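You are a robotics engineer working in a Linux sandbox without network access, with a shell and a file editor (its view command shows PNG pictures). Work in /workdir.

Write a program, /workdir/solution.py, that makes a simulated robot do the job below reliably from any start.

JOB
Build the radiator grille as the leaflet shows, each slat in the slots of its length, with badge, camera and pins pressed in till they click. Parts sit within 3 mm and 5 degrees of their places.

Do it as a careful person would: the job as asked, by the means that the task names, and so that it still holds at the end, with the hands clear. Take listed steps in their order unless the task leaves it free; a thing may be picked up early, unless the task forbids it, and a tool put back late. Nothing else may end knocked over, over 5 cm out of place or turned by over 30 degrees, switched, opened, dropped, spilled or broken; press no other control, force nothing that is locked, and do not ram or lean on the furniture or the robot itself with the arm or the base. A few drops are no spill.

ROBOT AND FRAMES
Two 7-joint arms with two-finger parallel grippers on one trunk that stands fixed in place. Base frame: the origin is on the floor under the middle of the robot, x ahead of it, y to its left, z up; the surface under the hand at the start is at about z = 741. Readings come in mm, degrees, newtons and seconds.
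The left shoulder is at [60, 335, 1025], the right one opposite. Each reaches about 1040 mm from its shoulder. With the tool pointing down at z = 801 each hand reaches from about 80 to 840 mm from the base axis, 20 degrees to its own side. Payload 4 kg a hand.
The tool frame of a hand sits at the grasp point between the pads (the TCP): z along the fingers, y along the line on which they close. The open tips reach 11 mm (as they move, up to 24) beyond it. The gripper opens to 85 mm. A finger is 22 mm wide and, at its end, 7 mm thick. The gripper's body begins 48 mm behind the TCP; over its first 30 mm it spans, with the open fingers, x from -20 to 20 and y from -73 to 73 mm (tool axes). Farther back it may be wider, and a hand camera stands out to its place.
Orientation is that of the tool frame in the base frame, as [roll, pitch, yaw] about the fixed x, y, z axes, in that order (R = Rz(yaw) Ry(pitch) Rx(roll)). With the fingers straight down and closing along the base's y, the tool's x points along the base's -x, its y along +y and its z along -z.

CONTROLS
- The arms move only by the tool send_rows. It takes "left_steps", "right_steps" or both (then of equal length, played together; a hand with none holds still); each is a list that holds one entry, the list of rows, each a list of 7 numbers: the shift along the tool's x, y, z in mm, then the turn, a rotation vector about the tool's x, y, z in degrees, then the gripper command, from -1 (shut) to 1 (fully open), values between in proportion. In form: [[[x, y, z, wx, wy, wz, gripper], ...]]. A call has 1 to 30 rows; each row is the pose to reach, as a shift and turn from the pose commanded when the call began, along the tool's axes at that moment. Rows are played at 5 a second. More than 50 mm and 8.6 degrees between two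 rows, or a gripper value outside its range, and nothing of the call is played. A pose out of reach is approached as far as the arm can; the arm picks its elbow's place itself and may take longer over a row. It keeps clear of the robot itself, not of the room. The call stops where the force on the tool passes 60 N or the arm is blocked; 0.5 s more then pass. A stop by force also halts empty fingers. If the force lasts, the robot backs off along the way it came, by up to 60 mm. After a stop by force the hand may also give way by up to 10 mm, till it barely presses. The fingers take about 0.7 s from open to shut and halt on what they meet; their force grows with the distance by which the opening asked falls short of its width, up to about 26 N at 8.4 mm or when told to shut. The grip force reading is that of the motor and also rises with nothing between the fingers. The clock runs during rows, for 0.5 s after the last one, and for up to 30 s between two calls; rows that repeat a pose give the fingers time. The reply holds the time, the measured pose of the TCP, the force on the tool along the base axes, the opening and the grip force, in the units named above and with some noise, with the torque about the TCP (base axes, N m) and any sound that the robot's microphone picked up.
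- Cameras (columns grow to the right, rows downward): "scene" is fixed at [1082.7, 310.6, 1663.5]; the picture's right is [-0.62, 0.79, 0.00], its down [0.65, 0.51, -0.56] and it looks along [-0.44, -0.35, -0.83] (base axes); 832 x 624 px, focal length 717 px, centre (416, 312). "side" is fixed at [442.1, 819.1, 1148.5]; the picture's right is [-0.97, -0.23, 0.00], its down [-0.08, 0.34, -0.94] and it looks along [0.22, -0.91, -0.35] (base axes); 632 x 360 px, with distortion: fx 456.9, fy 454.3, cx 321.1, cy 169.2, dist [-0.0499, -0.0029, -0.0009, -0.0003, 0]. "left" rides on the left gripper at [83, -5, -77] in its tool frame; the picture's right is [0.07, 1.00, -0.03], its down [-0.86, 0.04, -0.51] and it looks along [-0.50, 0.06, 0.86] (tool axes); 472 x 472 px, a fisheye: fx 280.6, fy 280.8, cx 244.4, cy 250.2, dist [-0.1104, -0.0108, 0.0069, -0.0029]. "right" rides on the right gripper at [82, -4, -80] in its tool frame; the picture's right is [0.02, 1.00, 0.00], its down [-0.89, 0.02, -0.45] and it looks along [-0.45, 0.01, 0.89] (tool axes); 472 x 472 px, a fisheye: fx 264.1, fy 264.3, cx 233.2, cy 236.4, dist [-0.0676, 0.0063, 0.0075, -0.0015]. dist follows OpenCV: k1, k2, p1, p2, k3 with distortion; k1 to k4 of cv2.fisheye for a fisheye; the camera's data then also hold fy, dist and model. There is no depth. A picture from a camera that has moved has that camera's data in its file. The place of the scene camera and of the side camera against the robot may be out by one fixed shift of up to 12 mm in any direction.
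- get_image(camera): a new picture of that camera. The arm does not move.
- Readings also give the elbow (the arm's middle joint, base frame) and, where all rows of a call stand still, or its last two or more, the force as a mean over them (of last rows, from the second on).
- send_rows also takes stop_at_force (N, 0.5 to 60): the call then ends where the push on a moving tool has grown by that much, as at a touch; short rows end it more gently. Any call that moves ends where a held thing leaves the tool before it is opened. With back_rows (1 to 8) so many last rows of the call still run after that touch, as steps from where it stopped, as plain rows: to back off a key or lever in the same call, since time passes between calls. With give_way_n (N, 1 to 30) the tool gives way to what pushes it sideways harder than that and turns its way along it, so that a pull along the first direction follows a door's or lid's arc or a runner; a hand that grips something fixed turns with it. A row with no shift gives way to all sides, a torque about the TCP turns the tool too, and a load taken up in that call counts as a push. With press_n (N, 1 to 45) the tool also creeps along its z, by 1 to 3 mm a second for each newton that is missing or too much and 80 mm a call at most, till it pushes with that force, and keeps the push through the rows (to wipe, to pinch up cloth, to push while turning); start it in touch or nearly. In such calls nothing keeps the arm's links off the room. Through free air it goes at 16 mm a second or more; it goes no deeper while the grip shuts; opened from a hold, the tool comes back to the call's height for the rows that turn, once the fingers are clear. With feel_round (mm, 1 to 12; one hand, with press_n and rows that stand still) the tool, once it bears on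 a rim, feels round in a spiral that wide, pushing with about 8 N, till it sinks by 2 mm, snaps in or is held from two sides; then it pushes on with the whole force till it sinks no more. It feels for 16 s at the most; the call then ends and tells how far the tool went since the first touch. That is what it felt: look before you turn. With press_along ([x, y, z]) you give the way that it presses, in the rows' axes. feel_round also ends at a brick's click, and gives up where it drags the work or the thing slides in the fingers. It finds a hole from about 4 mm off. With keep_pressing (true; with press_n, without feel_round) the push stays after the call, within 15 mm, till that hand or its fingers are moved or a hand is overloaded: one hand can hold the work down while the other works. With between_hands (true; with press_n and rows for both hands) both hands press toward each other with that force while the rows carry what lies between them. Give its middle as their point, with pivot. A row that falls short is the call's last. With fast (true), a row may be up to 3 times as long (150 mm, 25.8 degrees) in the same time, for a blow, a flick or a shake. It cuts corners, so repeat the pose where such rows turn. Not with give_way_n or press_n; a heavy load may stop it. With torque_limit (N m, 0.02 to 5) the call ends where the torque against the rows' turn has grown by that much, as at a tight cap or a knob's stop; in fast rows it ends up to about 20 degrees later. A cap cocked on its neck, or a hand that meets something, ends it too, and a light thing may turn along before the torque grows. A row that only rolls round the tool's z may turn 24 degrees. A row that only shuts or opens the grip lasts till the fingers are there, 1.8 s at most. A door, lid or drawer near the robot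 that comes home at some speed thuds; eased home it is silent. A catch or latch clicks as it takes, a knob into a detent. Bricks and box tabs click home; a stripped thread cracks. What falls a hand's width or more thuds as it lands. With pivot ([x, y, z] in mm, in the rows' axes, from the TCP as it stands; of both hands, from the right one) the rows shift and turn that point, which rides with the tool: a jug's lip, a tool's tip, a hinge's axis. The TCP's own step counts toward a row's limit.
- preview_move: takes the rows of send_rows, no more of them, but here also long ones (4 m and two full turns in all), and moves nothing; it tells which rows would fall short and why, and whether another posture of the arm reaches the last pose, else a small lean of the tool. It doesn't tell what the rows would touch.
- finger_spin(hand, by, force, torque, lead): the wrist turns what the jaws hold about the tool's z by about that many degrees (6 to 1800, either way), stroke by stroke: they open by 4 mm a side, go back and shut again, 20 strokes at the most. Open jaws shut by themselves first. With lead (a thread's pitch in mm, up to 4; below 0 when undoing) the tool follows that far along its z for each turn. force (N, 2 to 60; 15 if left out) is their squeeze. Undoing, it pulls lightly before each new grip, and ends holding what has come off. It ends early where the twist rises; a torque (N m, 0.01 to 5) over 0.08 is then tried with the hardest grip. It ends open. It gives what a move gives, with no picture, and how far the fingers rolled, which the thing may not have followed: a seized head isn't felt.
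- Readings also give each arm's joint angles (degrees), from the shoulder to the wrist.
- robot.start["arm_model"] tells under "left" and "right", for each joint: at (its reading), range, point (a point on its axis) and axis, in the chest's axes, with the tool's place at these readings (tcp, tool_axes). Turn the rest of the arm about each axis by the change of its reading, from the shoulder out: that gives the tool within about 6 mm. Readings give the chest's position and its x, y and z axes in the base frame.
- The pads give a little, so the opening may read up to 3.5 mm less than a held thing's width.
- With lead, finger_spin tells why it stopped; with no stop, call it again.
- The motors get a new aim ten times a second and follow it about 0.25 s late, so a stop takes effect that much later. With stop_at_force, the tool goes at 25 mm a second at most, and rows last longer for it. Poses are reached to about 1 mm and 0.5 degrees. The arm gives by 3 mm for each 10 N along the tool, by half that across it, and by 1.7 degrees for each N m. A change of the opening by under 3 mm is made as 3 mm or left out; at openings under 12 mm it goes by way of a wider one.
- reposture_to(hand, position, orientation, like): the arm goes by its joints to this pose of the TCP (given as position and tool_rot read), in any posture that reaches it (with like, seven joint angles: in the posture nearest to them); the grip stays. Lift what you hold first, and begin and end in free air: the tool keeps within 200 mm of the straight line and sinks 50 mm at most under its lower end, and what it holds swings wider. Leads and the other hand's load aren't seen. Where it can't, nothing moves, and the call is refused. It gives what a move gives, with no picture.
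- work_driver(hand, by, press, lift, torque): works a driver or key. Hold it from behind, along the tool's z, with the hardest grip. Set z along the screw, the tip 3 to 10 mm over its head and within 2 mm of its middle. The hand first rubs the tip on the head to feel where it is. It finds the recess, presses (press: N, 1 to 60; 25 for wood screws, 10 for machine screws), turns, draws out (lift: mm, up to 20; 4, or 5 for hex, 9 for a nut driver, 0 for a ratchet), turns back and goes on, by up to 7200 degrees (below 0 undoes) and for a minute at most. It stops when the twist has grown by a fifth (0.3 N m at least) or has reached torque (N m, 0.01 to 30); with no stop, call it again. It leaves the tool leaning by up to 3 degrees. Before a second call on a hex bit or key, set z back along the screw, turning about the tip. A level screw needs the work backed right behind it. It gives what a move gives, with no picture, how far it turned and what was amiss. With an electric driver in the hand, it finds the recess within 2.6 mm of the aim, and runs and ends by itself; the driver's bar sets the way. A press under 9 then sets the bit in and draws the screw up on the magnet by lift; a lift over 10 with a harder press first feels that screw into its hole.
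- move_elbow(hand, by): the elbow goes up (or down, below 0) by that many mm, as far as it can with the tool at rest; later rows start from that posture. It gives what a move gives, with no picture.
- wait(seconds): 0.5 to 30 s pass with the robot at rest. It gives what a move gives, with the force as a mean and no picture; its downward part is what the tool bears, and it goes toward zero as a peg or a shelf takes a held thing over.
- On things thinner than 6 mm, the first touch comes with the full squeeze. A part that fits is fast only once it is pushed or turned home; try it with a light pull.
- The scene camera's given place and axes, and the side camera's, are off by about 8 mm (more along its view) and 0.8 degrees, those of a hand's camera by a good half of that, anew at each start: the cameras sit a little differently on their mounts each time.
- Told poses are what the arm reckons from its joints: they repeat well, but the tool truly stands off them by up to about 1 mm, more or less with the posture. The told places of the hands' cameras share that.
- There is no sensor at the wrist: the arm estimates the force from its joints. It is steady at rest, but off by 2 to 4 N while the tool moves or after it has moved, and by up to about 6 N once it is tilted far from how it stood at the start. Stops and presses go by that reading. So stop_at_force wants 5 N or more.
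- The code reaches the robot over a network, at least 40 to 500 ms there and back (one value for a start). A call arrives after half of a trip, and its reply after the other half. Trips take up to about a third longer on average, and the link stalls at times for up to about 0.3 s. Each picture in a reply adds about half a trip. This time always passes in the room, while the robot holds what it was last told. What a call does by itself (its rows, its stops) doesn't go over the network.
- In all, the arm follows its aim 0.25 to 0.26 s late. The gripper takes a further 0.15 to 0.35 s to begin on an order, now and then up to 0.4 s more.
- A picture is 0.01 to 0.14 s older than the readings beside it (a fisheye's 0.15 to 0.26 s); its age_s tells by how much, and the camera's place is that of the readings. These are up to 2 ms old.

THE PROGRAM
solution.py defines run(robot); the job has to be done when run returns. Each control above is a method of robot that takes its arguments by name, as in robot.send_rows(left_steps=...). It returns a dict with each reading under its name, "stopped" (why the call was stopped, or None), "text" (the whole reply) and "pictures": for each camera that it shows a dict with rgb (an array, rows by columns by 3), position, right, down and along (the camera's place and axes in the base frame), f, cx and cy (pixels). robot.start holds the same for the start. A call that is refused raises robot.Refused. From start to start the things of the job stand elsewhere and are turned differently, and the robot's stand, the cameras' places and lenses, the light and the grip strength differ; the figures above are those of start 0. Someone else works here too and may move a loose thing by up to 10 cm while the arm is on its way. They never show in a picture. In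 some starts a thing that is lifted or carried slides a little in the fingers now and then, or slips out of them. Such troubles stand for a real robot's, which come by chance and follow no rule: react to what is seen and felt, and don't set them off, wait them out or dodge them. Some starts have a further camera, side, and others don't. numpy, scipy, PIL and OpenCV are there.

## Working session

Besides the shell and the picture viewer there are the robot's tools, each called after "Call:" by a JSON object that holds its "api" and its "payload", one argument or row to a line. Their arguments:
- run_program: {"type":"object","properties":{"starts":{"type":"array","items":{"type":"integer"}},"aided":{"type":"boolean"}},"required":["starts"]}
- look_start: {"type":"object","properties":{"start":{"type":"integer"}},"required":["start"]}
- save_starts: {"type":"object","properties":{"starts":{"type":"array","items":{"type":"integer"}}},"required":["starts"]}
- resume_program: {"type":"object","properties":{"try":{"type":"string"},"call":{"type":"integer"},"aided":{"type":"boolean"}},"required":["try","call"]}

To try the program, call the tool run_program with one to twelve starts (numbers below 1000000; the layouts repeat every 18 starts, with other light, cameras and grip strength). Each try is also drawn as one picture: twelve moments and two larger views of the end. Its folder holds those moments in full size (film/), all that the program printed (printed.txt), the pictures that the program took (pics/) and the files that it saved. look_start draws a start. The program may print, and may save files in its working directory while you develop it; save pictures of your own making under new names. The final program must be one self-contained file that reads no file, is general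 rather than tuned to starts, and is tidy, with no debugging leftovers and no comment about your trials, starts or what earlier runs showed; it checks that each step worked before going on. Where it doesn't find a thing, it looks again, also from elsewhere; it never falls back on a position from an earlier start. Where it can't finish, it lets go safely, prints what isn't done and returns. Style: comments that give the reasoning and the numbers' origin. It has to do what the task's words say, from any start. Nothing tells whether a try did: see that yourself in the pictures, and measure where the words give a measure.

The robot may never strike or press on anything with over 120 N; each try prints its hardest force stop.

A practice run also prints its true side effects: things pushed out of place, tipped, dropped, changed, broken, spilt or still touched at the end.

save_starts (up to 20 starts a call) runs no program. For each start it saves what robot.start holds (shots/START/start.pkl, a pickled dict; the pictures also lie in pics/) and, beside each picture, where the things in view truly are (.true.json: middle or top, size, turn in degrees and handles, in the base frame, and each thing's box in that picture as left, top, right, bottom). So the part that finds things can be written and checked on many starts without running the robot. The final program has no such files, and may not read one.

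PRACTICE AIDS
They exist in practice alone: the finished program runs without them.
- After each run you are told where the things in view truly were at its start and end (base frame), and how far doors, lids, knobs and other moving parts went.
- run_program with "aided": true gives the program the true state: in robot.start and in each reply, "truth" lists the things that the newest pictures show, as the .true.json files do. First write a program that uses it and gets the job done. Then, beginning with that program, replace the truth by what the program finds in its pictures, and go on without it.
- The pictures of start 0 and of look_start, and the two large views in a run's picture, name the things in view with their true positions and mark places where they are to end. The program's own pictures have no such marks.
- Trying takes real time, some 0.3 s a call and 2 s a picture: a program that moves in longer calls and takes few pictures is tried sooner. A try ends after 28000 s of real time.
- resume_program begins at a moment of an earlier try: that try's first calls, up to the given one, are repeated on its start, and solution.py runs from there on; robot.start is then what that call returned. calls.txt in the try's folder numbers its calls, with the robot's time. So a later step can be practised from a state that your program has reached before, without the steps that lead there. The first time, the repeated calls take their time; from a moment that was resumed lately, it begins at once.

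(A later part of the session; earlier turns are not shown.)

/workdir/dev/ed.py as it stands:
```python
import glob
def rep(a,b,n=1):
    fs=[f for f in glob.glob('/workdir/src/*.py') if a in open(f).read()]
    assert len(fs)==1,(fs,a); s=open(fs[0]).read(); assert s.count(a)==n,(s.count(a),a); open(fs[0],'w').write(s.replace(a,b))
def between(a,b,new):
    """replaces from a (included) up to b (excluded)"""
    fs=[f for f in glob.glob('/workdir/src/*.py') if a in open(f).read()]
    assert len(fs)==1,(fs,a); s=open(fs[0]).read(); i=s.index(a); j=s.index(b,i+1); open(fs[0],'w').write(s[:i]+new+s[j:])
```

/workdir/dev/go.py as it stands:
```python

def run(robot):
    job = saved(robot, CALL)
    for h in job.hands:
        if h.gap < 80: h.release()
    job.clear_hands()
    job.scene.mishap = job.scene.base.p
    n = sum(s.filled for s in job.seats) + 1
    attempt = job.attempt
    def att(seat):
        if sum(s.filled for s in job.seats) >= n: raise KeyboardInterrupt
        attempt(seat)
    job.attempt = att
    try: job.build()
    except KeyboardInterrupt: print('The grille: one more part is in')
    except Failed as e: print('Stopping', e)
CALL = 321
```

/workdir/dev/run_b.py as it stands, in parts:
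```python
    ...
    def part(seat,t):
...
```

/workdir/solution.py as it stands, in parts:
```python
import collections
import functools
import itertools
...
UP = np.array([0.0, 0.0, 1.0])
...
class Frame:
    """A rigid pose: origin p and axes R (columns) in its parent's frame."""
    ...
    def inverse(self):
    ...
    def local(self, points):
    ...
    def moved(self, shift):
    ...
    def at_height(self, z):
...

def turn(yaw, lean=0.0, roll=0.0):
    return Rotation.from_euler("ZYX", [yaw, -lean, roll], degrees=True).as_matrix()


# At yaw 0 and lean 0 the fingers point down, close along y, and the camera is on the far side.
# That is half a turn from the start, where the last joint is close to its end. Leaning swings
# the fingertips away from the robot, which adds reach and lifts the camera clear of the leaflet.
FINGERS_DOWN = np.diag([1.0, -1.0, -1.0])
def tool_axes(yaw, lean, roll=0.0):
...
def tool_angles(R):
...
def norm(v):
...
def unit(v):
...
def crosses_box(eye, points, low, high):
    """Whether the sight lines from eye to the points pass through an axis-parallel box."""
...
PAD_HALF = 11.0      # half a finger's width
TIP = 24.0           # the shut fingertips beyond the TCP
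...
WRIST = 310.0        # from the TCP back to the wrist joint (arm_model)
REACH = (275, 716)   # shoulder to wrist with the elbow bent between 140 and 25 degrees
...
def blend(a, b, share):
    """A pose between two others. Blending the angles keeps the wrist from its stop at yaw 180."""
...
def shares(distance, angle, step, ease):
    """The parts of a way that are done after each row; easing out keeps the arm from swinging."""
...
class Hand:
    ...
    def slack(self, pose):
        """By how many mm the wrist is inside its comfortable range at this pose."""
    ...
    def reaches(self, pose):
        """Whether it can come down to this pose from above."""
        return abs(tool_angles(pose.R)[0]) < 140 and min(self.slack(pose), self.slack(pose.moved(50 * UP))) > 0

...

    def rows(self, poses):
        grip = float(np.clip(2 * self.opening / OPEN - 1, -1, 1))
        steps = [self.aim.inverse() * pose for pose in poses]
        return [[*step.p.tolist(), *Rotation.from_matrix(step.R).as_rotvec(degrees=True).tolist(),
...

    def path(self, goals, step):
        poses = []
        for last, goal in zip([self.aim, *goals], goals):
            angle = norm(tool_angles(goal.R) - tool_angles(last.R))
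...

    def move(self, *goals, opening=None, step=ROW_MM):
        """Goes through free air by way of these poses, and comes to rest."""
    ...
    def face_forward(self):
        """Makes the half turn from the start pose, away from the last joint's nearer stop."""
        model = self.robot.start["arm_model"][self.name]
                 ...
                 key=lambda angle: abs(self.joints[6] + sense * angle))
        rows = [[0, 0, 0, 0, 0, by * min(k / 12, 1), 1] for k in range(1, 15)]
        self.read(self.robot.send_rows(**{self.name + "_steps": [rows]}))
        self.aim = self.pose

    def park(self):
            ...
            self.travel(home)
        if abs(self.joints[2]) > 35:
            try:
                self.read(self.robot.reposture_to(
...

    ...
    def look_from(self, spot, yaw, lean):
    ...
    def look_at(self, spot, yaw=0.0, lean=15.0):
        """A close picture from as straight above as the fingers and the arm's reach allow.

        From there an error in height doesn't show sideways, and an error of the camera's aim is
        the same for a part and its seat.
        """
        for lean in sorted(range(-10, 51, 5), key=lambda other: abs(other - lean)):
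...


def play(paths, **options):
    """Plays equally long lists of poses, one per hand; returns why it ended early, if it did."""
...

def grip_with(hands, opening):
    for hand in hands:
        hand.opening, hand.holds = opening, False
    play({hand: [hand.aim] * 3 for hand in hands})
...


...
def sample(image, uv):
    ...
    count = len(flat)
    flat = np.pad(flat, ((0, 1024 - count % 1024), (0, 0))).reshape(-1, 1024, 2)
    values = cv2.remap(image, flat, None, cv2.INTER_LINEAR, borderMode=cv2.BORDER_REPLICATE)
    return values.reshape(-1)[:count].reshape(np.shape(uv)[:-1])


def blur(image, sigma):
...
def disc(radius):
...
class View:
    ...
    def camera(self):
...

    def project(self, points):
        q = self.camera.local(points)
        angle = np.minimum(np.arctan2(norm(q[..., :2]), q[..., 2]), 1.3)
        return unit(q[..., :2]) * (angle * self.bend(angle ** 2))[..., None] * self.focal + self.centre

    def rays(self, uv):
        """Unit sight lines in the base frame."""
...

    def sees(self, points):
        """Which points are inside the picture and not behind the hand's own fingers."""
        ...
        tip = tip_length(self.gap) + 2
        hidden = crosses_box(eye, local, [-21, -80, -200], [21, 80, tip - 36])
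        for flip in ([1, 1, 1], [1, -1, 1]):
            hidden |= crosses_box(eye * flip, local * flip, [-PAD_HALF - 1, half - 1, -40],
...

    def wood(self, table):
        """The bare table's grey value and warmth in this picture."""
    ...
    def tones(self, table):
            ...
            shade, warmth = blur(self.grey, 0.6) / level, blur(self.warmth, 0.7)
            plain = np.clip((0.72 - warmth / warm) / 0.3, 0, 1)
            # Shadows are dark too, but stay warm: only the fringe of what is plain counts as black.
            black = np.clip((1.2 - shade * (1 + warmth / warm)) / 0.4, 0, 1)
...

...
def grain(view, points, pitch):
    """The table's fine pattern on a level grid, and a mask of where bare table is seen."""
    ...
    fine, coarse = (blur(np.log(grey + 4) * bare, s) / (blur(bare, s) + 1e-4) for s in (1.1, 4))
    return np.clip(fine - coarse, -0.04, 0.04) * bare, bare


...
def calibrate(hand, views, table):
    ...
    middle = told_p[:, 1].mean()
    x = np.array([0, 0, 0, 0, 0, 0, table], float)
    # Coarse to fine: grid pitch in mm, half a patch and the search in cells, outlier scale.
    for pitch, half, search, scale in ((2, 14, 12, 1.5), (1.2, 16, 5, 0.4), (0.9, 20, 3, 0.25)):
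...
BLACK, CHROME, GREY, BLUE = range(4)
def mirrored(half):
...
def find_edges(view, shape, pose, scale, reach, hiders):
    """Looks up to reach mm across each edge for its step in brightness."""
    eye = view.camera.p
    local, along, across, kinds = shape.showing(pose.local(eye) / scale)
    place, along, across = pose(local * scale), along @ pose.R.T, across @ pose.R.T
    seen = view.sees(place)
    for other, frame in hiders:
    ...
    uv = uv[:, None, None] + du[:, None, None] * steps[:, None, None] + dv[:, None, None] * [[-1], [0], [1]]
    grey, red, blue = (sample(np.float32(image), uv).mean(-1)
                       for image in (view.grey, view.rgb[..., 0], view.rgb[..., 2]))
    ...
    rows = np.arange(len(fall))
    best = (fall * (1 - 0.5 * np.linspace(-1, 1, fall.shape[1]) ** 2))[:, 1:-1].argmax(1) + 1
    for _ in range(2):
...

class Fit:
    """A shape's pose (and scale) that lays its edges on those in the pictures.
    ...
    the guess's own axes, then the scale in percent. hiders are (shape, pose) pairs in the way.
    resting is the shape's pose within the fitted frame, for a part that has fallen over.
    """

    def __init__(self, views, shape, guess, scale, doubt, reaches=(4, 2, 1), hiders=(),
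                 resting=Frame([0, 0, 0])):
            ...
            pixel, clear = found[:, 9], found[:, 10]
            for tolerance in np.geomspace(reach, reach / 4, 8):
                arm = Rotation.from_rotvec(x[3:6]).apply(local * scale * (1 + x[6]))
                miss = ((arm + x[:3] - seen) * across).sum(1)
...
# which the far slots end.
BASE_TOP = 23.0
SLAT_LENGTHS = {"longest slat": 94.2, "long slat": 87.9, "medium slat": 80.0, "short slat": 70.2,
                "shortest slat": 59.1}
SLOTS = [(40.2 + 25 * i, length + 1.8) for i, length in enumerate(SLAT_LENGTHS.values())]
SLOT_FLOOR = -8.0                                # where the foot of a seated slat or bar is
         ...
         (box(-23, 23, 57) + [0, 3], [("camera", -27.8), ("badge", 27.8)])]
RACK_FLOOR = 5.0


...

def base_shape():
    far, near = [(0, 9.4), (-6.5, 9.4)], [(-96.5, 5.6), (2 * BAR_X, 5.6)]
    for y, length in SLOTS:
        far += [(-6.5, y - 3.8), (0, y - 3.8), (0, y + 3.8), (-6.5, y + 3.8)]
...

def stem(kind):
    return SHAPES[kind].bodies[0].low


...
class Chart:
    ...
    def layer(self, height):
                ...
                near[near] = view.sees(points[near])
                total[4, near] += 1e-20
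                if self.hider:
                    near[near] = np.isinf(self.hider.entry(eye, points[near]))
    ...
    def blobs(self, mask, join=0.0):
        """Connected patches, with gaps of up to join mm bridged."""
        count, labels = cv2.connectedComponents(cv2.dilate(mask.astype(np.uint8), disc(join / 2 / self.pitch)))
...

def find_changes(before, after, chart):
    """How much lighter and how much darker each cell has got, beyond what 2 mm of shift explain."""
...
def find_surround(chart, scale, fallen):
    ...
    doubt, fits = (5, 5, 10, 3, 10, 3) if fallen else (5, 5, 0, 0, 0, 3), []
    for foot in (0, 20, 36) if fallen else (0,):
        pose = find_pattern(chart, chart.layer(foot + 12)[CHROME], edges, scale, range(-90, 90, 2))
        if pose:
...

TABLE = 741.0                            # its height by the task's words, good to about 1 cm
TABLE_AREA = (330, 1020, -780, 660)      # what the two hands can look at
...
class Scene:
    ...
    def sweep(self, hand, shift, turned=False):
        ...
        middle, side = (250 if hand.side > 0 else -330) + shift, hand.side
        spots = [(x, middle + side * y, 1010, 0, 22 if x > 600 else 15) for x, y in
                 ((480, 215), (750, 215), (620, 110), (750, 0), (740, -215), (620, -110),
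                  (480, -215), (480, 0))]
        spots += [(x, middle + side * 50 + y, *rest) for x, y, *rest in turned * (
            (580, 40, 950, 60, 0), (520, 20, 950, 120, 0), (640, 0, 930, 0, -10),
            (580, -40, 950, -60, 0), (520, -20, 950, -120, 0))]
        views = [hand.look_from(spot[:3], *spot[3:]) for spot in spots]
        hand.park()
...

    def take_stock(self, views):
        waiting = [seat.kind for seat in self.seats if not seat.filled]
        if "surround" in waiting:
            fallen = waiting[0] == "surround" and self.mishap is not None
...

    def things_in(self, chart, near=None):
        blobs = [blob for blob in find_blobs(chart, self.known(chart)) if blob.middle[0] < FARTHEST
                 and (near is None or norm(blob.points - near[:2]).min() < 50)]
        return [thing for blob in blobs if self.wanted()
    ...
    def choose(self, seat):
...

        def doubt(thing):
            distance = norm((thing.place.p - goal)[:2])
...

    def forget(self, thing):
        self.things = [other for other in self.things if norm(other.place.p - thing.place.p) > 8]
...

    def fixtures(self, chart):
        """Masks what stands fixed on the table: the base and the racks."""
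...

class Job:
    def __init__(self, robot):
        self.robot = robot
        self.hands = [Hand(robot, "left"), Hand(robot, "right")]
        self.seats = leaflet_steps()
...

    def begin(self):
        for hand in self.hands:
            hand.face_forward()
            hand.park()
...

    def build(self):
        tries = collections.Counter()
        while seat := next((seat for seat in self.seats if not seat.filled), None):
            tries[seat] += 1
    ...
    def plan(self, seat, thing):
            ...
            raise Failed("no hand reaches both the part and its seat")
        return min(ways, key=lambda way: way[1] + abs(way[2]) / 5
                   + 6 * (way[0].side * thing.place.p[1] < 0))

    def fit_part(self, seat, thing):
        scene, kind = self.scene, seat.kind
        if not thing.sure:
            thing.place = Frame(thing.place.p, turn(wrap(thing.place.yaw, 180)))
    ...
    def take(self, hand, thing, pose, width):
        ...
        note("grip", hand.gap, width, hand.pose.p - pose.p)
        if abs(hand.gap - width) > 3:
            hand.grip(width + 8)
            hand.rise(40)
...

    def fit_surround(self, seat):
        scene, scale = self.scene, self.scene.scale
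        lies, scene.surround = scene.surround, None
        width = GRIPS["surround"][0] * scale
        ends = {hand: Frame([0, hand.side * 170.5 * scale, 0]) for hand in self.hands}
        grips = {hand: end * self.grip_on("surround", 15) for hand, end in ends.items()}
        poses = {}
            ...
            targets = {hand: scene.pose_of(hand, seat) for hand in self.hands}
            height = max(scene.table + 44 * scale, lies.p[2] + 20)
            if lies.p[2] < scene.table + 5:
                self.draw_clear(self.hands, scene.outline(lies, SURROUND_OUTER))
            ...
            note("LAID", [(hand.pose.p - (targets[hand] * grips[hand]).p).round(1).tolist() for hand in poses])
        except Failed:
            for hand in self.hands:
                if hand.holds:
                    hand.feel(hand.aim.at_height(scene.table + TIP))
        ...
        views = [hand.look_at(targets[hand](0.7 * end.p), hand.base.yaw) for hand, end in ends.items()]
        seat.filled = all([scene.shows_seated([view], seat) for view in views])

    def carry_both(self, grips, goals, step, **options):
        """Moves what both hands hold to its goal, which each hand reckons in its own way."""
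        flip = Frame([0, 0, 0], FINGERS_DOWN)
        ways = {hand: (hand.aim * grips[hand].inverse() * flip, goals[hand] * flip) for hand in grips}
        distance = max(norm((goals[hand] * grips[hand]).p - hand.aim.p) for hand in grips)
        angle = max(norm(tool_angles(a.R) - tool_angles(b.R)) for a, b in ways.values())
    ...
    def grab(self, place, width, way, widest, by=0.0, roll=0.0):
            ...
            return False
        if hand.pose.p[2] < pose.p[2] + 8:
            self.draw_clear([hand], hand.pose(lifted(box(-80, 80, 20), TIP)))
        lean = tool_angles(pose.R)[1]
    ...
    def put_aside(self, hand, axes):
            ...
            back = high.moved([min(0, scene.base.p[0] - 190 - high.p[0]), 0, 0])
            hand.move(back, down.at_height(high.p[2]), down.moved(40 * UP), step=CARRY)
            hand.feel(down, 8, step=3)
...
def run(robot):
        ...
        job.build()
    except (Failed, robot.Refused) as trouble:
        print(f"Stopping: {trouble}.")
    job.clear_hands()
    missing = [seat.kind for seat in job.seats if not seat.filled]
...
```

```bash
cd /workdir && python dev/build.py final && awk 'length>100{print FILENAME":"FNR": "length}' src/*.py | wc -l; for f in src/*.py; do awk -v f=$f 'length>100 && $0 !~ /^ *note\(/ {print f":"FNR": "$0}' $f; done; which black yapf autopep8 ruff pyflakes flake8
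```

```text
unused: ['CREASE', '__call__', '__mul__', 'rays', 'run']
1839 lines
54
src/20_hand.py:68:         return abs(tool_angles(pose.R)[0]) < 140 and min(self.slack(pose), self.slack(pose.moved(50 * UP))) > 0
src/20_hand.py:71:         """The pose, shifted if need be; the elbow's stops lie 20 mm beyond the comfortable range."""
src/20_hand.py:73:         return pose.moved(unit(arm) * (np.clip(norm(arm), REACH[0] - 15, REACH[1] + 15) - norm(arm)))
src/20_hand.py:199:         steps = {hand.name + "_steps": [hand.rows(poses[first:last])] for hand, poses in paths.items()}
src/20_hand.py:209:             if hand.gap < 2 or (trouble and "left the tool" in trouble and f"{hand.name} hand" in trouble):
src/30_view.py:55:         return unit(q[..., :2]) * (angle * self.bend(angle ** 2))[..., None] * self.focal + self.centre
src/30_view.py:100:             chrome, blue = plain * np.clip((shade - 0.35) / 0.3, 0, 1), np.clip(-warmth / 0.08, 0, 1)
src/30_view.py:169:             axes, eyes = told_R @ Rotation.from_rotvec(x[3:6] / 100).as_matrix(), told_p + told_R @ x[:3]
src/30_view.py:173:                 spots.append(eyes[index, :2] + ray[:, :2] * ((x[6] - eyes[index, 2]) / ray[:, 2])[:, None])
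src/40_shapes.py:85:         """The edges seen from this eye: place, direction, the way across from light to dark, kind."""
src/40_shapes.py:119:     uv = uv[:, None, None] + du[:, None, None] * steps[:, None, None] + dv[:, None, None] * [[-1], [0], [1]]
src/40_shapes.py:129:         best = np.clip(best + np.argmax([fall[rows, best + k] for k in (-1, 0, 1)], 0) - 1, 1, 2 * count - 1)
src/40_shapes.py:131:     offset = (best - count + np.clip((after - before) / (2 * (2 * peak - before - after) + 1e-6), -1, 1)) / 2
src/40_shapes.py:132:     # A step counts fully once the dark side is a quarter darker and the step stands out of the grain.
src/40_shapes.py:133:     clear = np.clip(peak / (0.25 * np.abs(profile[rows, best]) + 3), 0, 1) ** 2 * (peak >= np.maximum(before, after))
src/40_shapes.py:134:     return np.column_stack([local, place + across * (offset * pixel)[:, None], across, pixel, clear])
src/40_shapes.py:152:             found = np.vstack([find_edges(v, shape, pose, self.scale, reach, hiders) for v in views])
src/40_shapes.py:160:                 weight = clear / pixel ** 2 / (1 + (miss / np.maximum(tolerance, pixel / 2)) ** 2) / 2
src/45_parts.py:17: BAR_BODY = mirrored([(38.8, 15.4), (37.3, 18.8), (33.8, 20.2), (-33.8, 20.2), (-37.3, 18.8), (-38.8, 15.4)])
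src/50_chart.py:52:             self.layers[height] = np.where(total[4] > 0, total[:4] / np.maximum(total[4], 1e-30), -1)
src/50_chart.py:72:         count, labels = cv2.connectedComponents(cv2.dilate(mask.astype(np.uint8), disc(join / 2 / self.pitch)))
src/50_chart.py:174:     return [blob for blob in blobs if border[chart.cells(blob.points)].mean() < 0.05 and blob.length < 300
src/50_chart.py:196:             fits.append(Fit(chart.views, BASE, guess, scale, (5, 5, 1, 0, 0, 3, 3), (8, 5, 3, 2, 1.5)))
src/50_chart.py:221:             fits.append(Fit(chart.views, SURROUND, pose.moved(foot * UP), scale, doubt, (8, 6, 3, 2)))
src/50_chart.py:233:     return find_pattern(chart, np.maximum(layer[BLACK], layer[BLUE]), edges, scale, (yaw, yaw + 180))
src/60_scene.py:59:         self.things = [Thing(kind, Frame(pose(np.multiply([0, y, RACK_FLOOR], self.scale)), self.base.R), sure=True)
src/60_scene.py:102:         outline = self.outline(self.base, BASE_OUTLINE + 2 * unit(BASE_OUTLINE * [7, 1] - [7 * BAR_X, 0]))
src/60_scene.py:110:             self.surround = find_surround(Chart(views, self.table, TABLE_AREA, 2), self.scale, fallen)
src/60_scene.py:128:                 return distance + 1000 * max(0, 0.75 - thing.likeness) + 100 * (thing.rest != UPRIGHT)
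src/60_scene.py:135:         return min((thing for thing in self.things if doubt(thing) < math.inf), key=doubt, default=None)
src/60_scene.py:168:         fit = max(fits, key=lambda fit: fit.score if thing.kind == "centre bar" else fit.pose.R[0, 0])
src/60_scene.py:182:         fit, rest = max(fits, key=lambda entry: entry[0].score - abs(entry[0].pose.p[2] - self.table) / 50)
src/60_scene.py:219:         if kind in SLAT_LENGTHS:   # its chrome is plain to see on the base, and no shadow is like it
src/60_scene.py:232:         road = [(x, y * side, 0) for x, y in ((-70, 215), (-136, 105), (-159, 20)) for side in (1, -1)]
src/60_scene.py:237:             if first[0] + (last[0] - first[0]) * (spot[1] - first[1]) / (last[1] - first[1]) > spot[0]:
src/60_scene.py:243:         """Whether the hand and its camera stay clear of the leaflet, which leans back 30 degrees."""
src/60_scene.py:244:         corners = [(x, y, z) for x, half, z in ((12, 30, 24), (25, 75, -48), (-25, 75, -48), (108, 25, -60))
src/60_scene.py:274:         """A map of how well each spot suits the hand to work on: bare all round, and in easy reach."""
src/70_job.py:228:             play({hand: [hand.aim.moved(share * shift) for share in shares(norm(shift), 0, 5, False)]
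src/70_job.py:260:         """Comes down on a spot with the shut fingertips' edge; returns how far above it they stop."""
src/70_job.py:261:         poses = (Frame(spot + 4 * UP, tool_axes(hand.base.yaw, lean)) * Frame([PAD_HALF - 1, 0, -TIP])
src/70_job.py:364:         views = [hand.look_at(targets[hand](0.7 * end.p), hand.base.yaw) for hand, end in ends.items()]
src/70_job.py:370:         ways = {hand: (hand.aim * grips[hand].inverse() * flip, goals[hand] * flip) for hand in grips}
src/70_job.py:399:         if free and not thing.kind:            # like a slat on its head, which topples at 23 degrees
src/70_job.py:409:         """Makes one try at a part that lies in the grille, or lifts a slat out of that try's way."""
src/70_job.py:440:         """Takes what is at a place, as deep as the fingers get, and puts it aside; False if it can't."""
src/70_job.py:470:             high = hand.aim.at_height(max(hand.pose.p[2] + 15, scene.table + TIP + 70 * scene.scale))
src/70_job.py:490:         lying = place * Frame([0, giver.side * thickness / 2, width / 2], turn(0, 0, 90 * giver.side))which: no black in (/usr/local/sbin:/usr/local/bin:/usr/sbin:/usr/bin:/sbin:/bin)
which: no yapf in (/usr/local/sbin:/usr/local/bin:/usr/sbin:/usr/bin:/sbin:/bin)
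which: no autopep8 in (/usr/local/sbin:/usr/local/bin:/usr/sbin:/usr/bin:/sbin:/bin)
which: no ruff in (/usr/local/sbin:/usr/local/bin:/usr/sbin:/usr/bin:/sbin:/bin)
which: no pyflakes in (/usr/local/sbin:/usr/local/bin:/usr/sbin:/usr/bin:/sbin:/bin)
which: no flake8 in (/usr/local/sbin:/usr/local/bin:/usr/sbin:/usr/bin:/sbin:/bin)
```

```bash
cd /workdir && python - <<'E'
import sys; sys.path.insert(0,'dev')
from ed import *
# ---- core
rep('import collections\n','''"""Builds the radiator grille: centre bar, ten slats, surround, five pins, badge and camera.

1. Each hand's camera is calibrated on the table's grain, which also gives the table's height.
2. Pictures from above are merged into a chart, on which base, racks and loose parts are found.
3. Seat by seat, in the leaflet's order, a hand looks closely at the seat and at its part, takes
   the part, sets it in by feel, presses it home, and checks the result by sight, touch or sound.
4. A part that has been moved or has fallen is searched for, fetched, stood up and fitted anew.

Lengths are in mm, angles in degrees and forces in N. The robot's figures come from its data
sheet, the parts' shapes from close pictures; places, heights and the parts' size are measured
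anew each time. A picture's tones are judged against the bare table in the same picture, so that
light and colour cast drop out.
"""

import collections
''')
rep('''def turn(yaw, lean=0.0, roll=0.0):
''','''def turn(yaw, lean=0.0, roll=0.0):
    """Axes that are rolled about x, then have their x raised by lean, then are turned about z."""
''')
rep('''# That is half a turn from the start, where the last joint is close to its end. Leaning swings
# the fingertips away from the robot, which adds reach and lifts the camera clear of the leaflet.''',
'''# That is half a turn from the rest pose, where the last joint is close to its end. Leaning swings
# the fingertips away from the robot, which adds reach and lifts the camera clear of the leaflet.''')
# ---- hand
rep('''        return abs(tool_angles(pose.R)[0]) < 140 and min(self.slack(pose), self.slack(pose.moved(50 * UP))) > 0
''','''        slack = min(self.slack(pose), self.slack(pose.moved(50 * UP)))
        return abs(tool_angles(pose.R)[0]) < 140 and slack > 0
''')
rep('"""Whether it can come down to this pose from above."""','"""Whether it can come down to this pose from above, with the last joint off its stop."""')
rep('''        """The pose, shifted if need be; the elbow's stops lie 20 mm beyond the comfortable range."""
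        arm = pose([0, 0, -WRIST]) - self.shoulder
        return pose.moved(unit(arm) * (np.clip(norm(arm), REACH[0] - 15, REACH[1] + 15) - norm(arm)))
''','''        """The pose, shifted if need be; the elbow's stops lie 20 mm beyond REACH."""
        arm = pose([0, 0, -WRIST]) - self.shoulder
        span = np.clip(norm(arm), REACH[0] - 15, REACH[1] + 15)
        return pose.moved(unit(arm) * span - arm)
''')
rep('''        steps = {hand.name + "_steps": [hand.rows(poses[first:last])] for hand, poses in paths.items()}
''','''        steps = {hand.name + "_steps": [hand.rows(poses[first:last])]
                 for hand, poses in paths.items()}
''')
rep('''            if hand.gap < 2 or (trouble and "left the tool" in trouble and f"{hand.name} hand" in trouble):
''','''            slipped = trouble and "left the tool" in trouble and f"{hand.name} hand" in trouble
            if slipped or hand.gap < 2:
''')
rep('''    def rows(self, poses):
''','''    def rows(self, poses):
        """The poses in the form that send_rows takes."""
''')
rep('''    def path(self, goals, step):
''','''    def path(self, goals, step):
        """Poses, at most step mm apart, that lead through the goals."""
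''')
rep('Makes the half turn from the start pose, away','Makes the half turn from the rest pose, away')
rep('''        rows = [[0, 0, 0, 0, 0, by * min(k / 12, 1), 1] for k in range(1, 15)]
''','''        # Rows that only roll may turn 24 degrees each; two more let the arm come to rest.
        rows = [[0, 0, 0, 0, 0, by * min(k / 12, 1), 1] for k in range(1, 15)]
''')
rep('''        if abs(self.joints[2]) > 35:
''','''        if abs(self.joints[2]) > 35:           # the third joint is at 0 with the elbow on top
''')
rep('''def grip_with(hands, opening):
''','''def grip_with(hands, opening):
    """Sets the fingers' opening. They hold something if they are told to shut but stay apart."""
''')
rep('''        From there an error in height doesn't show sideways, and an error of the camera's aim is
        the same for a part and its seat.
''','''        From there an error in height doesn't show sideways, and an error of the camera's aim is
        the same for a part and its seat. At 180 mm the fingers are still clear of the work.
''')
# ---- view
rep('''        return unit(q[..., :2]) * (angle * self.bend(angle ** 2))[..., None] * self.focal + self.centre
''','''        radius = angle * self.bend(angle ** 2)
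        return unit(q[..., :2]) * radius[..., None] * self.focal + self.centre
''')
rep('''    def project(self, points):
''','''    def project(self, points):
        """Pixel places by OpenCV's fisheye model, whose curve folds back far outside the rim."""
''')
between('    def rays(self, uv):','    def sees(self, points):','')
rep('''        hidden = crosses_box(eye, local, [-21, -80, -200], [21, 80, tip - 36])
''','''        hidden = crosses_box(eye, local, [-21, -80, -200], [21, 80, tip - 36])    # the knuckles
''')
rep('''            chrome, blue = plain * np.clip((shade - 0.35) / 0.3, 0, 1), np.clip(-warmth / 0.08, 0, 1)
''','''            chrome = plain * np.clip((shade - 0.35) / 0.3, 0, 1)
            blue = np.clip(-warmth / 0.08, 0, 1)
''')
rep('''            plain = np.clip((0.72 - warmth / warm) / 0.3, 0, 1)
''','''            # The ramps rise about midway between a part's value and that of the wood.
            plain = np.clip((0.72 - warmth / warm) / 0.3, 0, 1)
''')
rep('''    flat = np.pad(flat, ((0, 1024 - count % 1024), (0, 0))).reshape(-1, 1024, 2)
''','''    # cv2.remap takes no map with a side of more than 32767, so the list is folded.
    flat = np.pad(flat, ((0, 1024 - count % 1024), (0, 0))).reshape(-1, 1024, 2)
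''')
rep('''    return np.clip(fine - coarse, -0.04, 0.04) * bare, bare
''','''    # The grain has a few percent of contrast; a shadow's edge is not to count for more.
    return np.clip(fine - coarse, -0.04, 0.04) * bare, bare
''')
rep('''    x = np.array([0, 0, 0, 0, 0, 0, table], float)
''','''    # The unknowns: the camera's shift, its turn in hundredths of a radian, the table's height.
    x = np.array([0, 0, 0, 0, 0, 0, table], float)
''')
rep('''            axes, eyes = told_R @ Rotation.from_rotvec(x[3:6] / 100).as_matrix(), told_p + told_R @ x[:3]
            spots = []
''','''            axes = told_R @ Rotation.from_rotvec(x[3:6] / 100).as_matrix()
            eyes, spots = told_p + told_R @ x[:3], []
''')
rep('''                spots.append(eyes[index, :2] + ray[:, :2] * ((x[6] - eyes[index, 2]) / ray[:, 2])[:, None])
''','''                length = (x[6] - eyes[index, 2]) / ray[:, 2]
                spots.append(eyes[index, :2] + ray[:, :2] * length[:, None])
''')
# ---- shapes
rep('"""The edges seen from this eye: place, direction, the way across from light to dark, kind."""','"""The edges seen from this eye: place, direction, the way from light to dark, kind."""')
between('''    uv = uv[:, None, None] + du''','''    grey, red, blue =''','''    # Three lines of half-pixel steps across the edge, a pixel apart, are averaged.
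    uv = (uv[:, None, None] + du[:, None, None] * steps[:, None, None]
          + dv[:, None, None] * [[-1], [0], [1]])
''')
between('''    best = (fall * (1 - 0.5''','''class Fit:''','''    # Of two like steps the nearer one is taken; then its true peak is climbed and interpolated.
    best = (fall * (1 - 0.5 * np.linspace(-1, 1, fall.shape[1]) ** 2))[:, 1:-1].argmax(1) + 1
    for _ in range(2):
        uphill = np.argmax([fall[rows, best + k] for k in (-1, 0, 1)], 0) - 1
        best = np.clip(best + uphill, 1, 2 * count - 1)
    before, peak, after = (fall[rows, best + k] for k in (-1, 0, 1))
    vertex = np.clip((after - before) / (2 * (2 * peak - before - after) + 1e-6), -1, 1)
    found = place + across * ((best - count + vertex) / 2 * pixel)[:, None]
    # A step counts fully once its dark side is a quarter darker and it stands out of the grain.
    clear = np.clip(peak / (0.25 * np.abs(profile[rows, best]) + 3), 0, 1) ** 2
    clear *= peak >= np.maximum(before, after)
    return np.column_stack([local, found, across, pixel, clear])


''')
rep('''    """Looks up to reach mm across each edge for its step in brightness."""
''','''    """Looks up to reach mm across each edge for its step in brightness.

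    A row holds the shape's point, where it is seen, the way across, a pixel's size and a weight.
    """
''')
rep('''            found = np.vstack([find_edges(v, shape, pose, self.scale, reach, hiders) for v in views])
''','''            found = np.vstack([find_edges(view, shape, pose, self.scale, reach, hiders)
                               for view in views])
''')
rep('''                weight = clear / pixel ** 2 / (1 + (miss / np.maximum(tolerance, pixel / 2)) ** 2) / 2
''','''                outlying = (miss / np.maximum(tolerance, pixel / 2)) ** 2
                weight = clear / pixel ** 2 / (1 + outlying) / 2
''')
rep('''            for tolerance in np.geomspace(reach, reach / 4, 8):
''','''            # Gauss-Newton steps that heed outliers less and less.
            for tolerance in np.geomspace(reach, reach / 4, 8):
''')
rep('''    resting is the shape's pose within the fitted frame, for a part that has fallen over.
''','''    resting is the shape's pose within the fitted frame, for a part that has fallen over.
    score is the share of the edges that are found within about a pixel of their places: well over
    a half for the right shape, and up to a third by chance.
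''')
# ---- parts
rep('''BAR_BODY = mirrored([(38.8, 15.4), (37.3, 18.8), (33.8, 20.2), (-33.8, 20.2), (-37.3, 18.8), (-38.8, 15.4)])
''','''BAR_BODY = mirrored([(38.8, 15.4), (37.3, 18.8), (33.8, 20.2),
                     (-33.8, 20.2), (-37.3, 18.8), (-38.8, 15.4)])
''')
rep('''BASE_TOP = 23.0
''','''BASE_TOP = 23.0                                  # over the table
''')
rep('''SLOTS = [(40.2''','''# The pairs of slots, from the middle outward: their y, and the distance between their ends.
SLOTS = [(40.2''')
rep('''RACK_FLOOR = 5.0
''','''RACK_FLOOR = 5.0                                 # of their holes, over the table
''')
rep('''def base_shape():
''','''def base_shape():
    """Its outline, its pin holes, and its opening with a notch for each tab."""
''')
rep('''def stem(kind):
''','''def stem(kind):
    """The length of a round part's stem."""
''')
# ---- chart
rep('''            self.layers[height] = np.where(total[4] > 0, total[:4] / np.maximum(total[4], 1e-30), -1)
''','''            means = total[:4] / np.maximum(total[4], 1e-30)
            self.layers[height] = np.where(total[4] > 0, means, -1)
''')
rep('''                total[4, near] += 1e-20
''','''                total[4, near] += 1e-20        # counts as seen, even if the hider is in the way
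''')
rep('''        count, labels = cv2.connectedComponents(cv2.dilate(mask.astype(np.uint8), disc(join / 2 / self.pitch)))
''','''        joined = cv2.dilate(mask.astype(np.uint8), disc(join / 2 / self.pitch))
        count, labels = cv2.connectedComponents(joined)
''')
rep('"""Connected patches, with gaps of up to join mm bridged."""','"""Patches of at least half a pin\'s head in area, with gaps of up to join mm bridged."""')
between('''    return [blob for blob in blobs if border''','''def find_changes(''','''    return [blob for blob in blobs
            if border[chart.cells(blob.points)].mean() < 0.05 and blob.length < 300
            and np.sum(low[chart.cells(blob.points)] > 0.85) * chart.pitch ** 2 > 40]


''')
rep('''            fits.append(Fit(chart.views, BASE, guess, scale, (5, 5, 1, 0, 0, 3, 3), (8, 5, 3, 2, 1.5)))
''','''            fits.append(Fit(chart.views, BASE, guess, scale, (5, 5, 1, 0, 0, 3, 3),
                            (8, 5, 3, 2, 1.5)))
''')
rep('''            fits.append(Fit(chart.views, SURROUND, pose.moved(foot * UP), scale, doubt, (8, 6, 3, 2)))
''','''            guess = pose.moved(foot * UP)
            fits.append(Fit(chart.views, SURROUND, guess, scale, doubt, (8, 6, 3, 2)))
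''')
rep('''    for foot in (0, 20, 36) if fallen else (0,):
''','''    for foot in (0, 20, 36) if fallen else (0,):       # on the table, the base, the slats
''')
rep('''    return find_pattern(chart, np.maximum(layer[BLACK], layer[BLUE]), edges, scale, (yaw, yaw + 180))
''','''    dark = np.maximum(layer[BLACK], layer[BLUE])
    return find_pattern(chart, dark, edges, scale, (yaw, yaw + 180))
''')
# ---- scene
rep('''        self.things = [Thing(kind, Frame(pose(np.multiply([0, y, RACK_FLOOR], self.scale)), self.base.R), sure=True)
                       for pose, (_, parts) in zip(self.racks, RACKS) for kind, y in parts]
''','''        holes = [(kind, pose(np.multiply([0, y, RACK_FLOOR], self.scale)))
                 for pose, (_, parts) in zip(self.racks, RACKS) for kind, y in parts]
        self.things = [Thing(kind, Frame(spot, self.base.R), sure=True) for kind, spot in holes]
''')
rep('''        outline = self.outline(self.base, BASE_OUTLINE + 2 * unit(BASE_OUTLINE * [7, 1] - [7 * BAR_X, 0]))
''','''        # The base is roughly an ellipse whose axes' squares are as 1 to 7; 2 mm allow for blur.
        outward = unit((BASE_OUTLINE - [BAR_X, 0]) * [7, 1])
        outline = self.outline(self.base, BASE_OUTLINE + 2 * outward)
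''')
rep('''            self.surround = find_surround(Chart(views, self.table, TABLE_AREA, 2), self.scale, fallen)
''','''            whole = Chart(views, self.table, TABLE_AREA, 2)
            self.surround = find_surround(whole, self.scale, fallen)
''')
between('''        def doubt(thing):''','''    def forget(self''','''        def rank(thing):
            """Its distance, with penalties that put every likelier sort of thing before it."""
            distance = norm((thing.place.p - goal)[:2])
            if thing.kind == seat.kind:
                unlike = max(0, 0.75 - thing.likeness)
                return distance + 1000 * unlike + 100 * (thing.rest != UPRIGHT)
            near = self.mishap is not None and distance < 130
            standing = thing.kind and thing.rest == UPRIGHT
            if (near or self.scans > 1) and not (standing and thing.sure):
                return distance + (3000 if standing else 2000)
            return math.inf

        best = min(self.things, key=rank, default=None)
        return best if best and rank(best) < math.inf else None

''')
rep('''        fit = max(fits, key=lambda fit: fit.score if thing.kind == "centre bar" else fit.pose.R[0, 0])
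''','''        facing_away = max(fits, key=lambda fit: fit.pose.R[0, 0])
        fit = best_fit(fits) if thing.kind == "centre bar" else facing_away
''')
rep('''        fit, rest = max(fits, key=lambda entry: entry[0].score - abs(entry[0].pose.p[2] - self.table) / 50)
''','''        merits = [fit.score - abs(fit.pose.p[2] - self.table) / 50 for fit, _ in fits]
        fit, rest = fits[np.argmax(merits)]
''')
rep('''        if kind in SLAT_LENGTHS:   # its chrome is plain to see on the base, and no shadow is like it
''','''        if kind in SLAT_LENGTHS:   # its chrome is plain to see on the base; no shadow is like it
''')
between('''        road = [(x, y * side, 0)''','''    def fixtures(self''','''        # These corners lie about 40 mm off the base's edge.
        road = [(x, y * side, 0) for x, y in ((-70, 215), (-136, 105), (-159, 20))
                for side in (1, -1)]
        road = sorted((spot for spot in road if (spot[1] - first[1]) * (spot[1] - last[1]) <= 0),
                      key=lambda spot: abs(spot[1] - first[1]))
        way = []
        for spot in road:
            share = (spot[1] - first[1]) / (last[1] - first[1])
            if first[0] + (last[0] - first[0]) * share > spot[0]:
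                way.append(self.base(np.multiply(spot, self.scale)))
                first = spot
        return way

    def has_room(self, pose):
        """Whether the hand stays clear of the leaflet, which leans back 30 degrees."""
        # The fingertips, the knuckles' two faces and the camera: x, half the width, z.
        bulk = ((12, 30, 24), (25, 75, -48), (-25, 75, -48), (108, 25, -60))
        corners = [(x, y, z) for x, half, z in bulk for y in (-half, half)]
        x, y, z = self.base.at_height(self.table).local(pose(corners)).T
        return bool(np.all((x < 16 * self.scale + 5 + z / 2) | (np.abs(y) > 230)))

''')
rep('"""A map of how well each spot suits the hand to work on: bare all round, and in easy reach."""','"""A map of how well each spot suits the hand: bare all round, and in easy reach."""')
rep('''        spots = [(x, middle + side * y, 1010, 0, 22 if x > 600 else 15) for x, y in
''','''        # From 270 mm up, spots some 200 mm apart show every place in more than one picture.
        spots = [(x, middle + side * y, 1010, 0, 22 if x > 600 else 15) for x, y in
''')
between('''        spots += [(x, middle + side * 50 + y''','''        views = [hand.look_from(spot[:3]''','''        if turned:                 # an error of the mount shows as the hand turns over one spot
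            spots += [(x, middle + side * 50 + y, *rest) for x, y, *rest in (
                (580, 40, 950, 60, 0), (520, 20, 950, 120, 0), (640, 0, 930, 0, -10),
                (580, -40, 950, -60, 0), (520, -20, 950, -120, 0))]
''')
rep('''    def things_in(self, chart, near=None):
''','''    def things_in(self, chart, near=None):
        """The loose things that a chart shows: all, or those near a spot."""
''')
rep('''    def take_stock(self, views):
''','''    def take_stock(self, views):
        """Lists the loose parts anew; those that stand in their racks are kept."""
''')
rep("TABLE = 741.0                            # its height by the task's words, good to about 1 cm","TABLE = 741.0                            # its nominal height, from which the calibration sets out")
# ---- job
rep('''            play({hand: [hand.aim.moved(share * shift) for share in shares(norm(shift), 0, 5, False)]
                  for hand in hands})
''','''            parts = shares(norm(shift), 0, 5, False)
            play({hand: [hand.aim.moved(share * shift) for share in parts] for hand in hands})
''')
rep('''        """Comes down on a spot with the shut fingertips' edge; returns how far above it they stop."""
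        poses = (Frame(spot + 4 * UP, tool_axes(hand.base.yaw, lean)) * Frame([PAD_HALF - 1, 0, -TIP])
                 for lean in LEANS)
''','''        """Comes down on a spot with the shut fingertips; returns how far above it they stop."""
        edge = Frame([PAD_HALF - 1, 0, -TIP])           # the TCP, from the tips' lower edge
        # The slanted way is over the spot at 4 mm, midway through a round part's last stretch.
        poses = (Frame(spot + 4 * UP, tool_axes(hand.base.yaw, lean)) * edge for lean in LEANS)
''')
rep('''        views = [hand.look_at(targets[hand](0.7 * end.p), hand.base.yaw) for hand, end in ends.items()]
''','''        views = [hand.look_at(targets[hand](0.7 * end.p), hand.base.yaw)
                 for hand, end in ends.items()]
''')
rep('''        flip = Frame([0, 0, 0], FINGERS_DOWN)
        ways = {hand: (hand.aim * grips[hand].inverse() * flip, goals[hand] * flip) for hand in grips}
''','''        flip = Frame([0, 0, 0], FINGERS_DOWN)           # blend() takes poses that point down
        ways = {hand: (hand.aim * grips[hand].inverse() * flip, goals[hand] * flip)
                for hand in grips}
''')
rep('''        if free and not thing.kind:            # like a slat on its head, which topples at 23 degrees
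''','''        if free and not thing.kind:        # like a slat on its head, which topples at 23 degrees
''')
rep('"""Makes one try at a part that lies in the grille, or lifts a slat out of that try\'s way."""','"""Grabs once at a part that lies in the grille, or lifts a slat out of that grab\'s way."""')
rep('"""Takes what is at a place, as deep as the fingers get, and puts it aside; False if it can\'t."""','"""Takes what is at a place, as deep as the fingers get; tells if it was put aside."""')
rep('''            high = hand.aim.at_height(max(hand.pose.p[2] + 15, scene.table + TIP + 70 * scene.scale))
''','''            height = max(hand.pose.p[2] + 15, scene.table + TIP + 70 * scene.scale)
            high = hand.aim.at_height(height)
''')
rep('''            hand.move(back, down.at_height(high.p[2]), down''','''            hand.move(back, down.at_height(height), down''')
rep('''        lying = place * Frame([0, giver.side * thickness / 2, width / 2], turn(0, 0, 90 * giver.side))
''','''        lying = place * Frame([0, giver.side * thickness / 2, width / 2],
                              turn(0, 0, 90 * giver.side))
''')
rep('''class Job:
    def __init__''','''class Job:
    """The work itself: each seat is tried till its part is known to be in."""

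    def __init__''')
rep('''    def begin(self):
''','''    def begin(self):
        """Brings the hands round and surveys the table, from other spots if that fails."""
''')
rep('''    def build(self):
''','''    def build(self):
        """Works on the first empty seat, so that no step begins before the last one is done."""
''')
rep('''    def fit_part(self, seat, thing):
''','''    def fit_part(self, seat, thing):
        """Fits a standing part. It is looked at last, as someone may have moved it meanwhile."""
''')
rep('''    def fit_surround(self, seat):
''','''    def fit_surround(self, seat):
        """Lays the surround on by its two ends; held at one place, it would tip in the fingers."""
''')
rep('''        ends = {hand: Frame([0, hand.side * 170.5 * scale, 0]) for hand in self.hands}
''','''        # Midway between its inner and its outer edge.
        ends = {hand: Frame([0, hand.side * 170.5 * scale, 0]) for hand in self.hands}
''')
rep('''            height = max(scene.table + 44 * scale, lies.p[2] + 20)
''','''            height = max(scene.table + 44 * scale, lies.p[2] + 20)     # 6 mm over the slats
''')
rep('''        except Failed:
            for hand in self.hands:
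''','''        except Failed:                         # an end that is still held is set down, not dropped
            for hand in self.hands:
''')
rep('''        seat.filled = all([scene.shows_seated([view], seat) for view in views])
''','''        seat.filled = all(scene.shows_seated([view], seat) for view in views)
''')
rep('''        return min(ways, key=lambda way: way[1] + abs(way[2]) / 5
''','''        # As upright and straight as may be, and rather with the hand on the part's own side.
        return min(ways, key=lambda way: way[1] + abs(way[2]) / 5
''')
rep('''        if abs(hand.gap - width) > 3:
''','''        if abs(hand.gap - width) > 3:           # more than the pads' give explains
''')
rep('''        if hand.pose.p[2] < pose.p[2] + 8:
''','''        if hand.pose.p[2] < pose.p[2] + 8:     # it lies on the table, and may be held by its end
''')
rep('''    except (Failed, robot.Refused) as trouble:
        print(f"Stopping: {trouble}.")
''','''    except Exception as trouble:               # whatever stops the work, the hands are cleared
        print(f"Stopping: {trouble}.")
        note(_tb.format_exc())
''')
E
python dev/build.py final; awk 'length>100{print FNR": "$0}' solution.py; grep -n "rays" dev/*.py | head -3; grep -n "CREASE" solution.py
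```

```text
unused: ['CREASE', '__call__', '__mul__', 'run']
1915 lines
533:OUTLINE, CREASE, SHINE, SPOT = range(4)
```

```bash
cd /workdir && python dev/build.py dev/go.py 026_start108
```

```text
2042 lines
```

Call:
{"api": "resume_program", "payload": {
  "try": "026_start108",
  "call": 321,
  "aided": true
}}

```text
start 108: the program ran to its end; ended at 835 s after 69 calls; force stops 0; side effects: none; picture: runs/030_start108/film.png
truly, at the start (base frame, mm): longest slat middle [782.0, 264.0, 753.0], turned -96.0 degrees; longest slat middle [634.0, 164.0, 753.0], turned -84.0 degrees; long slat middle [706.0, -600.0, 753.0], turned -119.0 degrees; long slat middle [508.0, 107.0, 753.0], turned -101.0 degrees; medium slat middle [592.0, -390.0, 753.0], turned 70.0 degrees; medium slat middle [475.0, -497.0, 753.0], turned 77.0 degrees; short slat middle [568.0, -466.0, 753.0], turned 70.0 degrees; short slat middle [723.0, 351.0, 753.0], turned 75.0 degrees; shortest slat middle [646.0, 104.0, 753.0], turned 70.0 degrees; shortest slat middle [429.0, -393.0, 753.0], turned 97.0 degrees; centre bar middle [632.0, 267.0, 751.0], turned -94.0 degrees; grille surround middle [501.0, -119.0, 747.0], turned -90.0 degrees; ring badge middle [737.0, 178.0, 756.0], turned -96.0 degrees; front camera middle [731.0, 123.0, 758.0], turned -96.0 degrees; push pin middle [680.0, -391.0, 761.0], turned -96.0 degrees; push pin middle [677.0, -423.0, 761.0], turned -96.0 degrees
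truly, at the end (base frame, mm): longest slat middle [679.0, -177.0, 768.0], turned -96.0 degrees; longest slat middle [687.0, -97.0, 768.0], turned -96.0 degrees; long slat middle [679.0, -202.0, 768.0], turned 84.0 degrees; long slat middle [692.0, -71.0, 768.0], turned -96.0 degrees; medium slat middle [592.0, -390.0, 753.0], turned 70.0 degrees; medium slat middle [475.0, -497.0, 753.0], turned 77.0 degrees; short slat middle [568.0, -466.0, 753.0], turned 70.0 degrees; short slat middle [723.0, 351.0, 753.0], turned 75.0 degrees; shortest slat middle [649.0, 100.0, 753.0], turned 79.0 degrees; shortest slat middle [429.0, -393.0, 753.0], turned 97.0 degrees; centre bar middle [679.0, -136.0, 765.0], turned -96.0 degrees; grille surround middle [501.0, -119.0, 747.0], turned -90.0 degrees; ring badge middle [737.0, 178.0, 756.0], turned -96.0 degrees; front camera middle [731.0, 123.0, 758.0], turned -96.0 degrees; push pin middle [680.0, -391.0, 761.0], turned -96.0 degrees; push pin middle [677.0, -423.0, 761.0], turned -96.0 degrees
The grille: one more part is in
```

```bash
cd /workdir && grep CHECKPOINT runs/026_start108/notes.txt | tail -2; grep CHECKPOINT runs/026_start106/notes.txt | tail -2; head -3 runs/028_start108/calls.txt | cut -c1-200; grep -n "CHAOS" runs/026_start108/notes.txt | tail -2;  grep -n "CHAOS" runs/026_start106/notes.txt | tail -2; cat dev/resume.py; wc -l runs/028_start108/calls.txt; tail -2 runs/028_start108/notes.txt
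```

```text
[694] CHECKPOINT 15
[720] CHECKPOINT 16
[521] CHECKPOINT 15
[638] CHECKPOINT 16
1 3.6 s send_rows
2 6.3 s send_rows
3 10.6 s reposture_to
112:[425] CHAOS short slat [605.2, -10.3, 816.7] [([614.0, 22.0, 753.0], 89.0, 0)]
168:[586] CHAOS pin [591.6, -196.2, 834.9] [([608.0, -217.0, 747.0], -98.0, 83)]
96:[346] CHAOS short slat [657.0, -528.3, 824.2] [([676.0, -577.0, 759.0], 83.0, 0)]
168:[533] CHAOS pin [687.3, 5.2, 845.1] [([652.0, -42.0, 781.0], -96.0, 0)]
def saved(robot,call):
    import base64,pickle
    model,st=pickle.loads(base64.b64decode(_SAVED)); robot.start=dict(robot.start,arm_model=model); st=pickle.loads(st)
    job=Job(robot); sc=job.scene; at=st['at'][max(k for k in st['at'] if k!='grey' and k<=call)]
    def T(ts):
        out=[]
        for k,f,r,l,w in ts: t=Thing(k,Frame(*f),r,l,k in ROUND); out.append(t)
        return out
    for h in job.hands: h.correction=Frame(*st['corr'][h.name]); h.base=Frame(*st['base'][h.name]); h.opening=at['opening'][h.name]
    sc.table,sc.scale,sc.base,sc.racks,sc.things=st['table'],st['S'],Frame(*st['rough']),racks_of(st),T(at['things'])
    sc.surround=at['surround'] and Frame(*at['surround'])
    for s,f in zip(job.seats,at['filled']): s.filled=f
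    sc.chart=Chart([],sc.table,TABLE_AREA,2); sh=sc.chart.points.shape[:2]
    sc.chart.layers[8]=np.array([np.unpackbits(st['at']['grey'])[:sh[0]*sh[1]].reshape(sh)]*4,np.float32)
    return job
1275 runs/028_start108/calls.txt
[555] stock [('pin', -90, 613.0, -213.0, 0.95)]
[555] cpu 28.3
```

```bash
cd /workdir && sed -i 's/^CALL = .*/CALL = 720/' dev/go.py && sed -i 's/^    job.scene.mishap = job.scene.base.p/    job.scene.mishap = job.scene.base.p; job.scene.scans = 5/' dev/go.py && python dev/build.py dev/go.py 026_start108
```

```text
2042 lines
```

Call:
{"api": "resume_program", "payload": {
  "try": "026_start108",
  "call": 720,
  "aided": true
}}

```text
start 108: the program ran to its end; ended at 1707 s after 97 calls; force stops 0; side effects: none; picture: runs/031_start108/film.png
truly, at the start (base frame, mm): longest slat middle [782.0, 264.0, 753.0], turned -96.0 degrees; longest slat middle [634.0, 164.0, 753.0], turned -84.0 degrees; long slat middle [706.0, -600.0, 753.0], turned -119.0 degrees; long slat middle [508.0, 107.0, 753.0], turned -101.0 degrees; medium slat middle [592.0, -390.0, 753.0], turned 70.0 degrees; medium slat middle [475.0, -497.0, 753.0], turned 77.0 degrees; short slat middle [568.0, -466.0, 753.0], turned 70.0 degrees; short slat middle [723.0, 351.0, 753.0], turned 75.0 degrees; shortest slat middle [646.0, 104.0, 753.0], turned 70.0 degrees; shortest slat middle [429.0, -393.0, 753.0], turned 97.0 degrees; centre bar middle [632.0, 267.0, 751.0], turned -94.0 degrees; grille surround middle [501.0, -119.0, 747.0], turned -90.0 degrees; ring badge middle [737.0, 178.0, 756.0], turned -96.0 degrees; front camera middle [731.0, 123.0, 758.0], turned -96.0 degrees; push pin middle [680.0, -391.0, 761.0], turned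 -96.0 degrees; push pin middle [677.0, -423.0, 761.0], turned -96.0 degrees
truly, at the end (base frame, mm): longest slat middle [678.0, -177.0, 768.0], turned -96.0 degrees; longest slat middle [687.0, -97.0, 768.0], turned -96.0 degrees; long slat middle [680.0, -203.0, 768.0], turned 84.0 degrees; long slat middle [692.0, -72.0, 768.0], turned -96.0 degrees; medium slat middle [699.0, -47.0, 768.0], turned 84.0 degrees; medium slat middle [681.0, -228.0, 768.0], turned 84.0 degrees; short slat middle [683.0, -253.0, 768.0], turned 84.0 degrees; short slat middle [707.0, -23.0, 768.0], turned 84.0 degrees; shortest slat middle [714.0, 2.0, 768.0], turned 84.0 degrees; shortest slat middle [686.0, -279.0, 768.0], turned 84.0 degrees; centre bar middle [679.0, -136.0, 765.0], turned -96.0 degrees; grille surround middle [679.0, -137.0, 771.0], turned -96.0 degrees; ring badge middle [737.0, 178.0, 756.0], turned -96.0 degrees; front camera middle [731.0, 123.0, 758.0], turned -96.0 degrees; push pin middle [737.0, -142.0, 773.0], turned -95.0 degrees; push pin middle [723.0, -270.0, 773.0], turned -110.0 degrees
The grille: one more part is in
```

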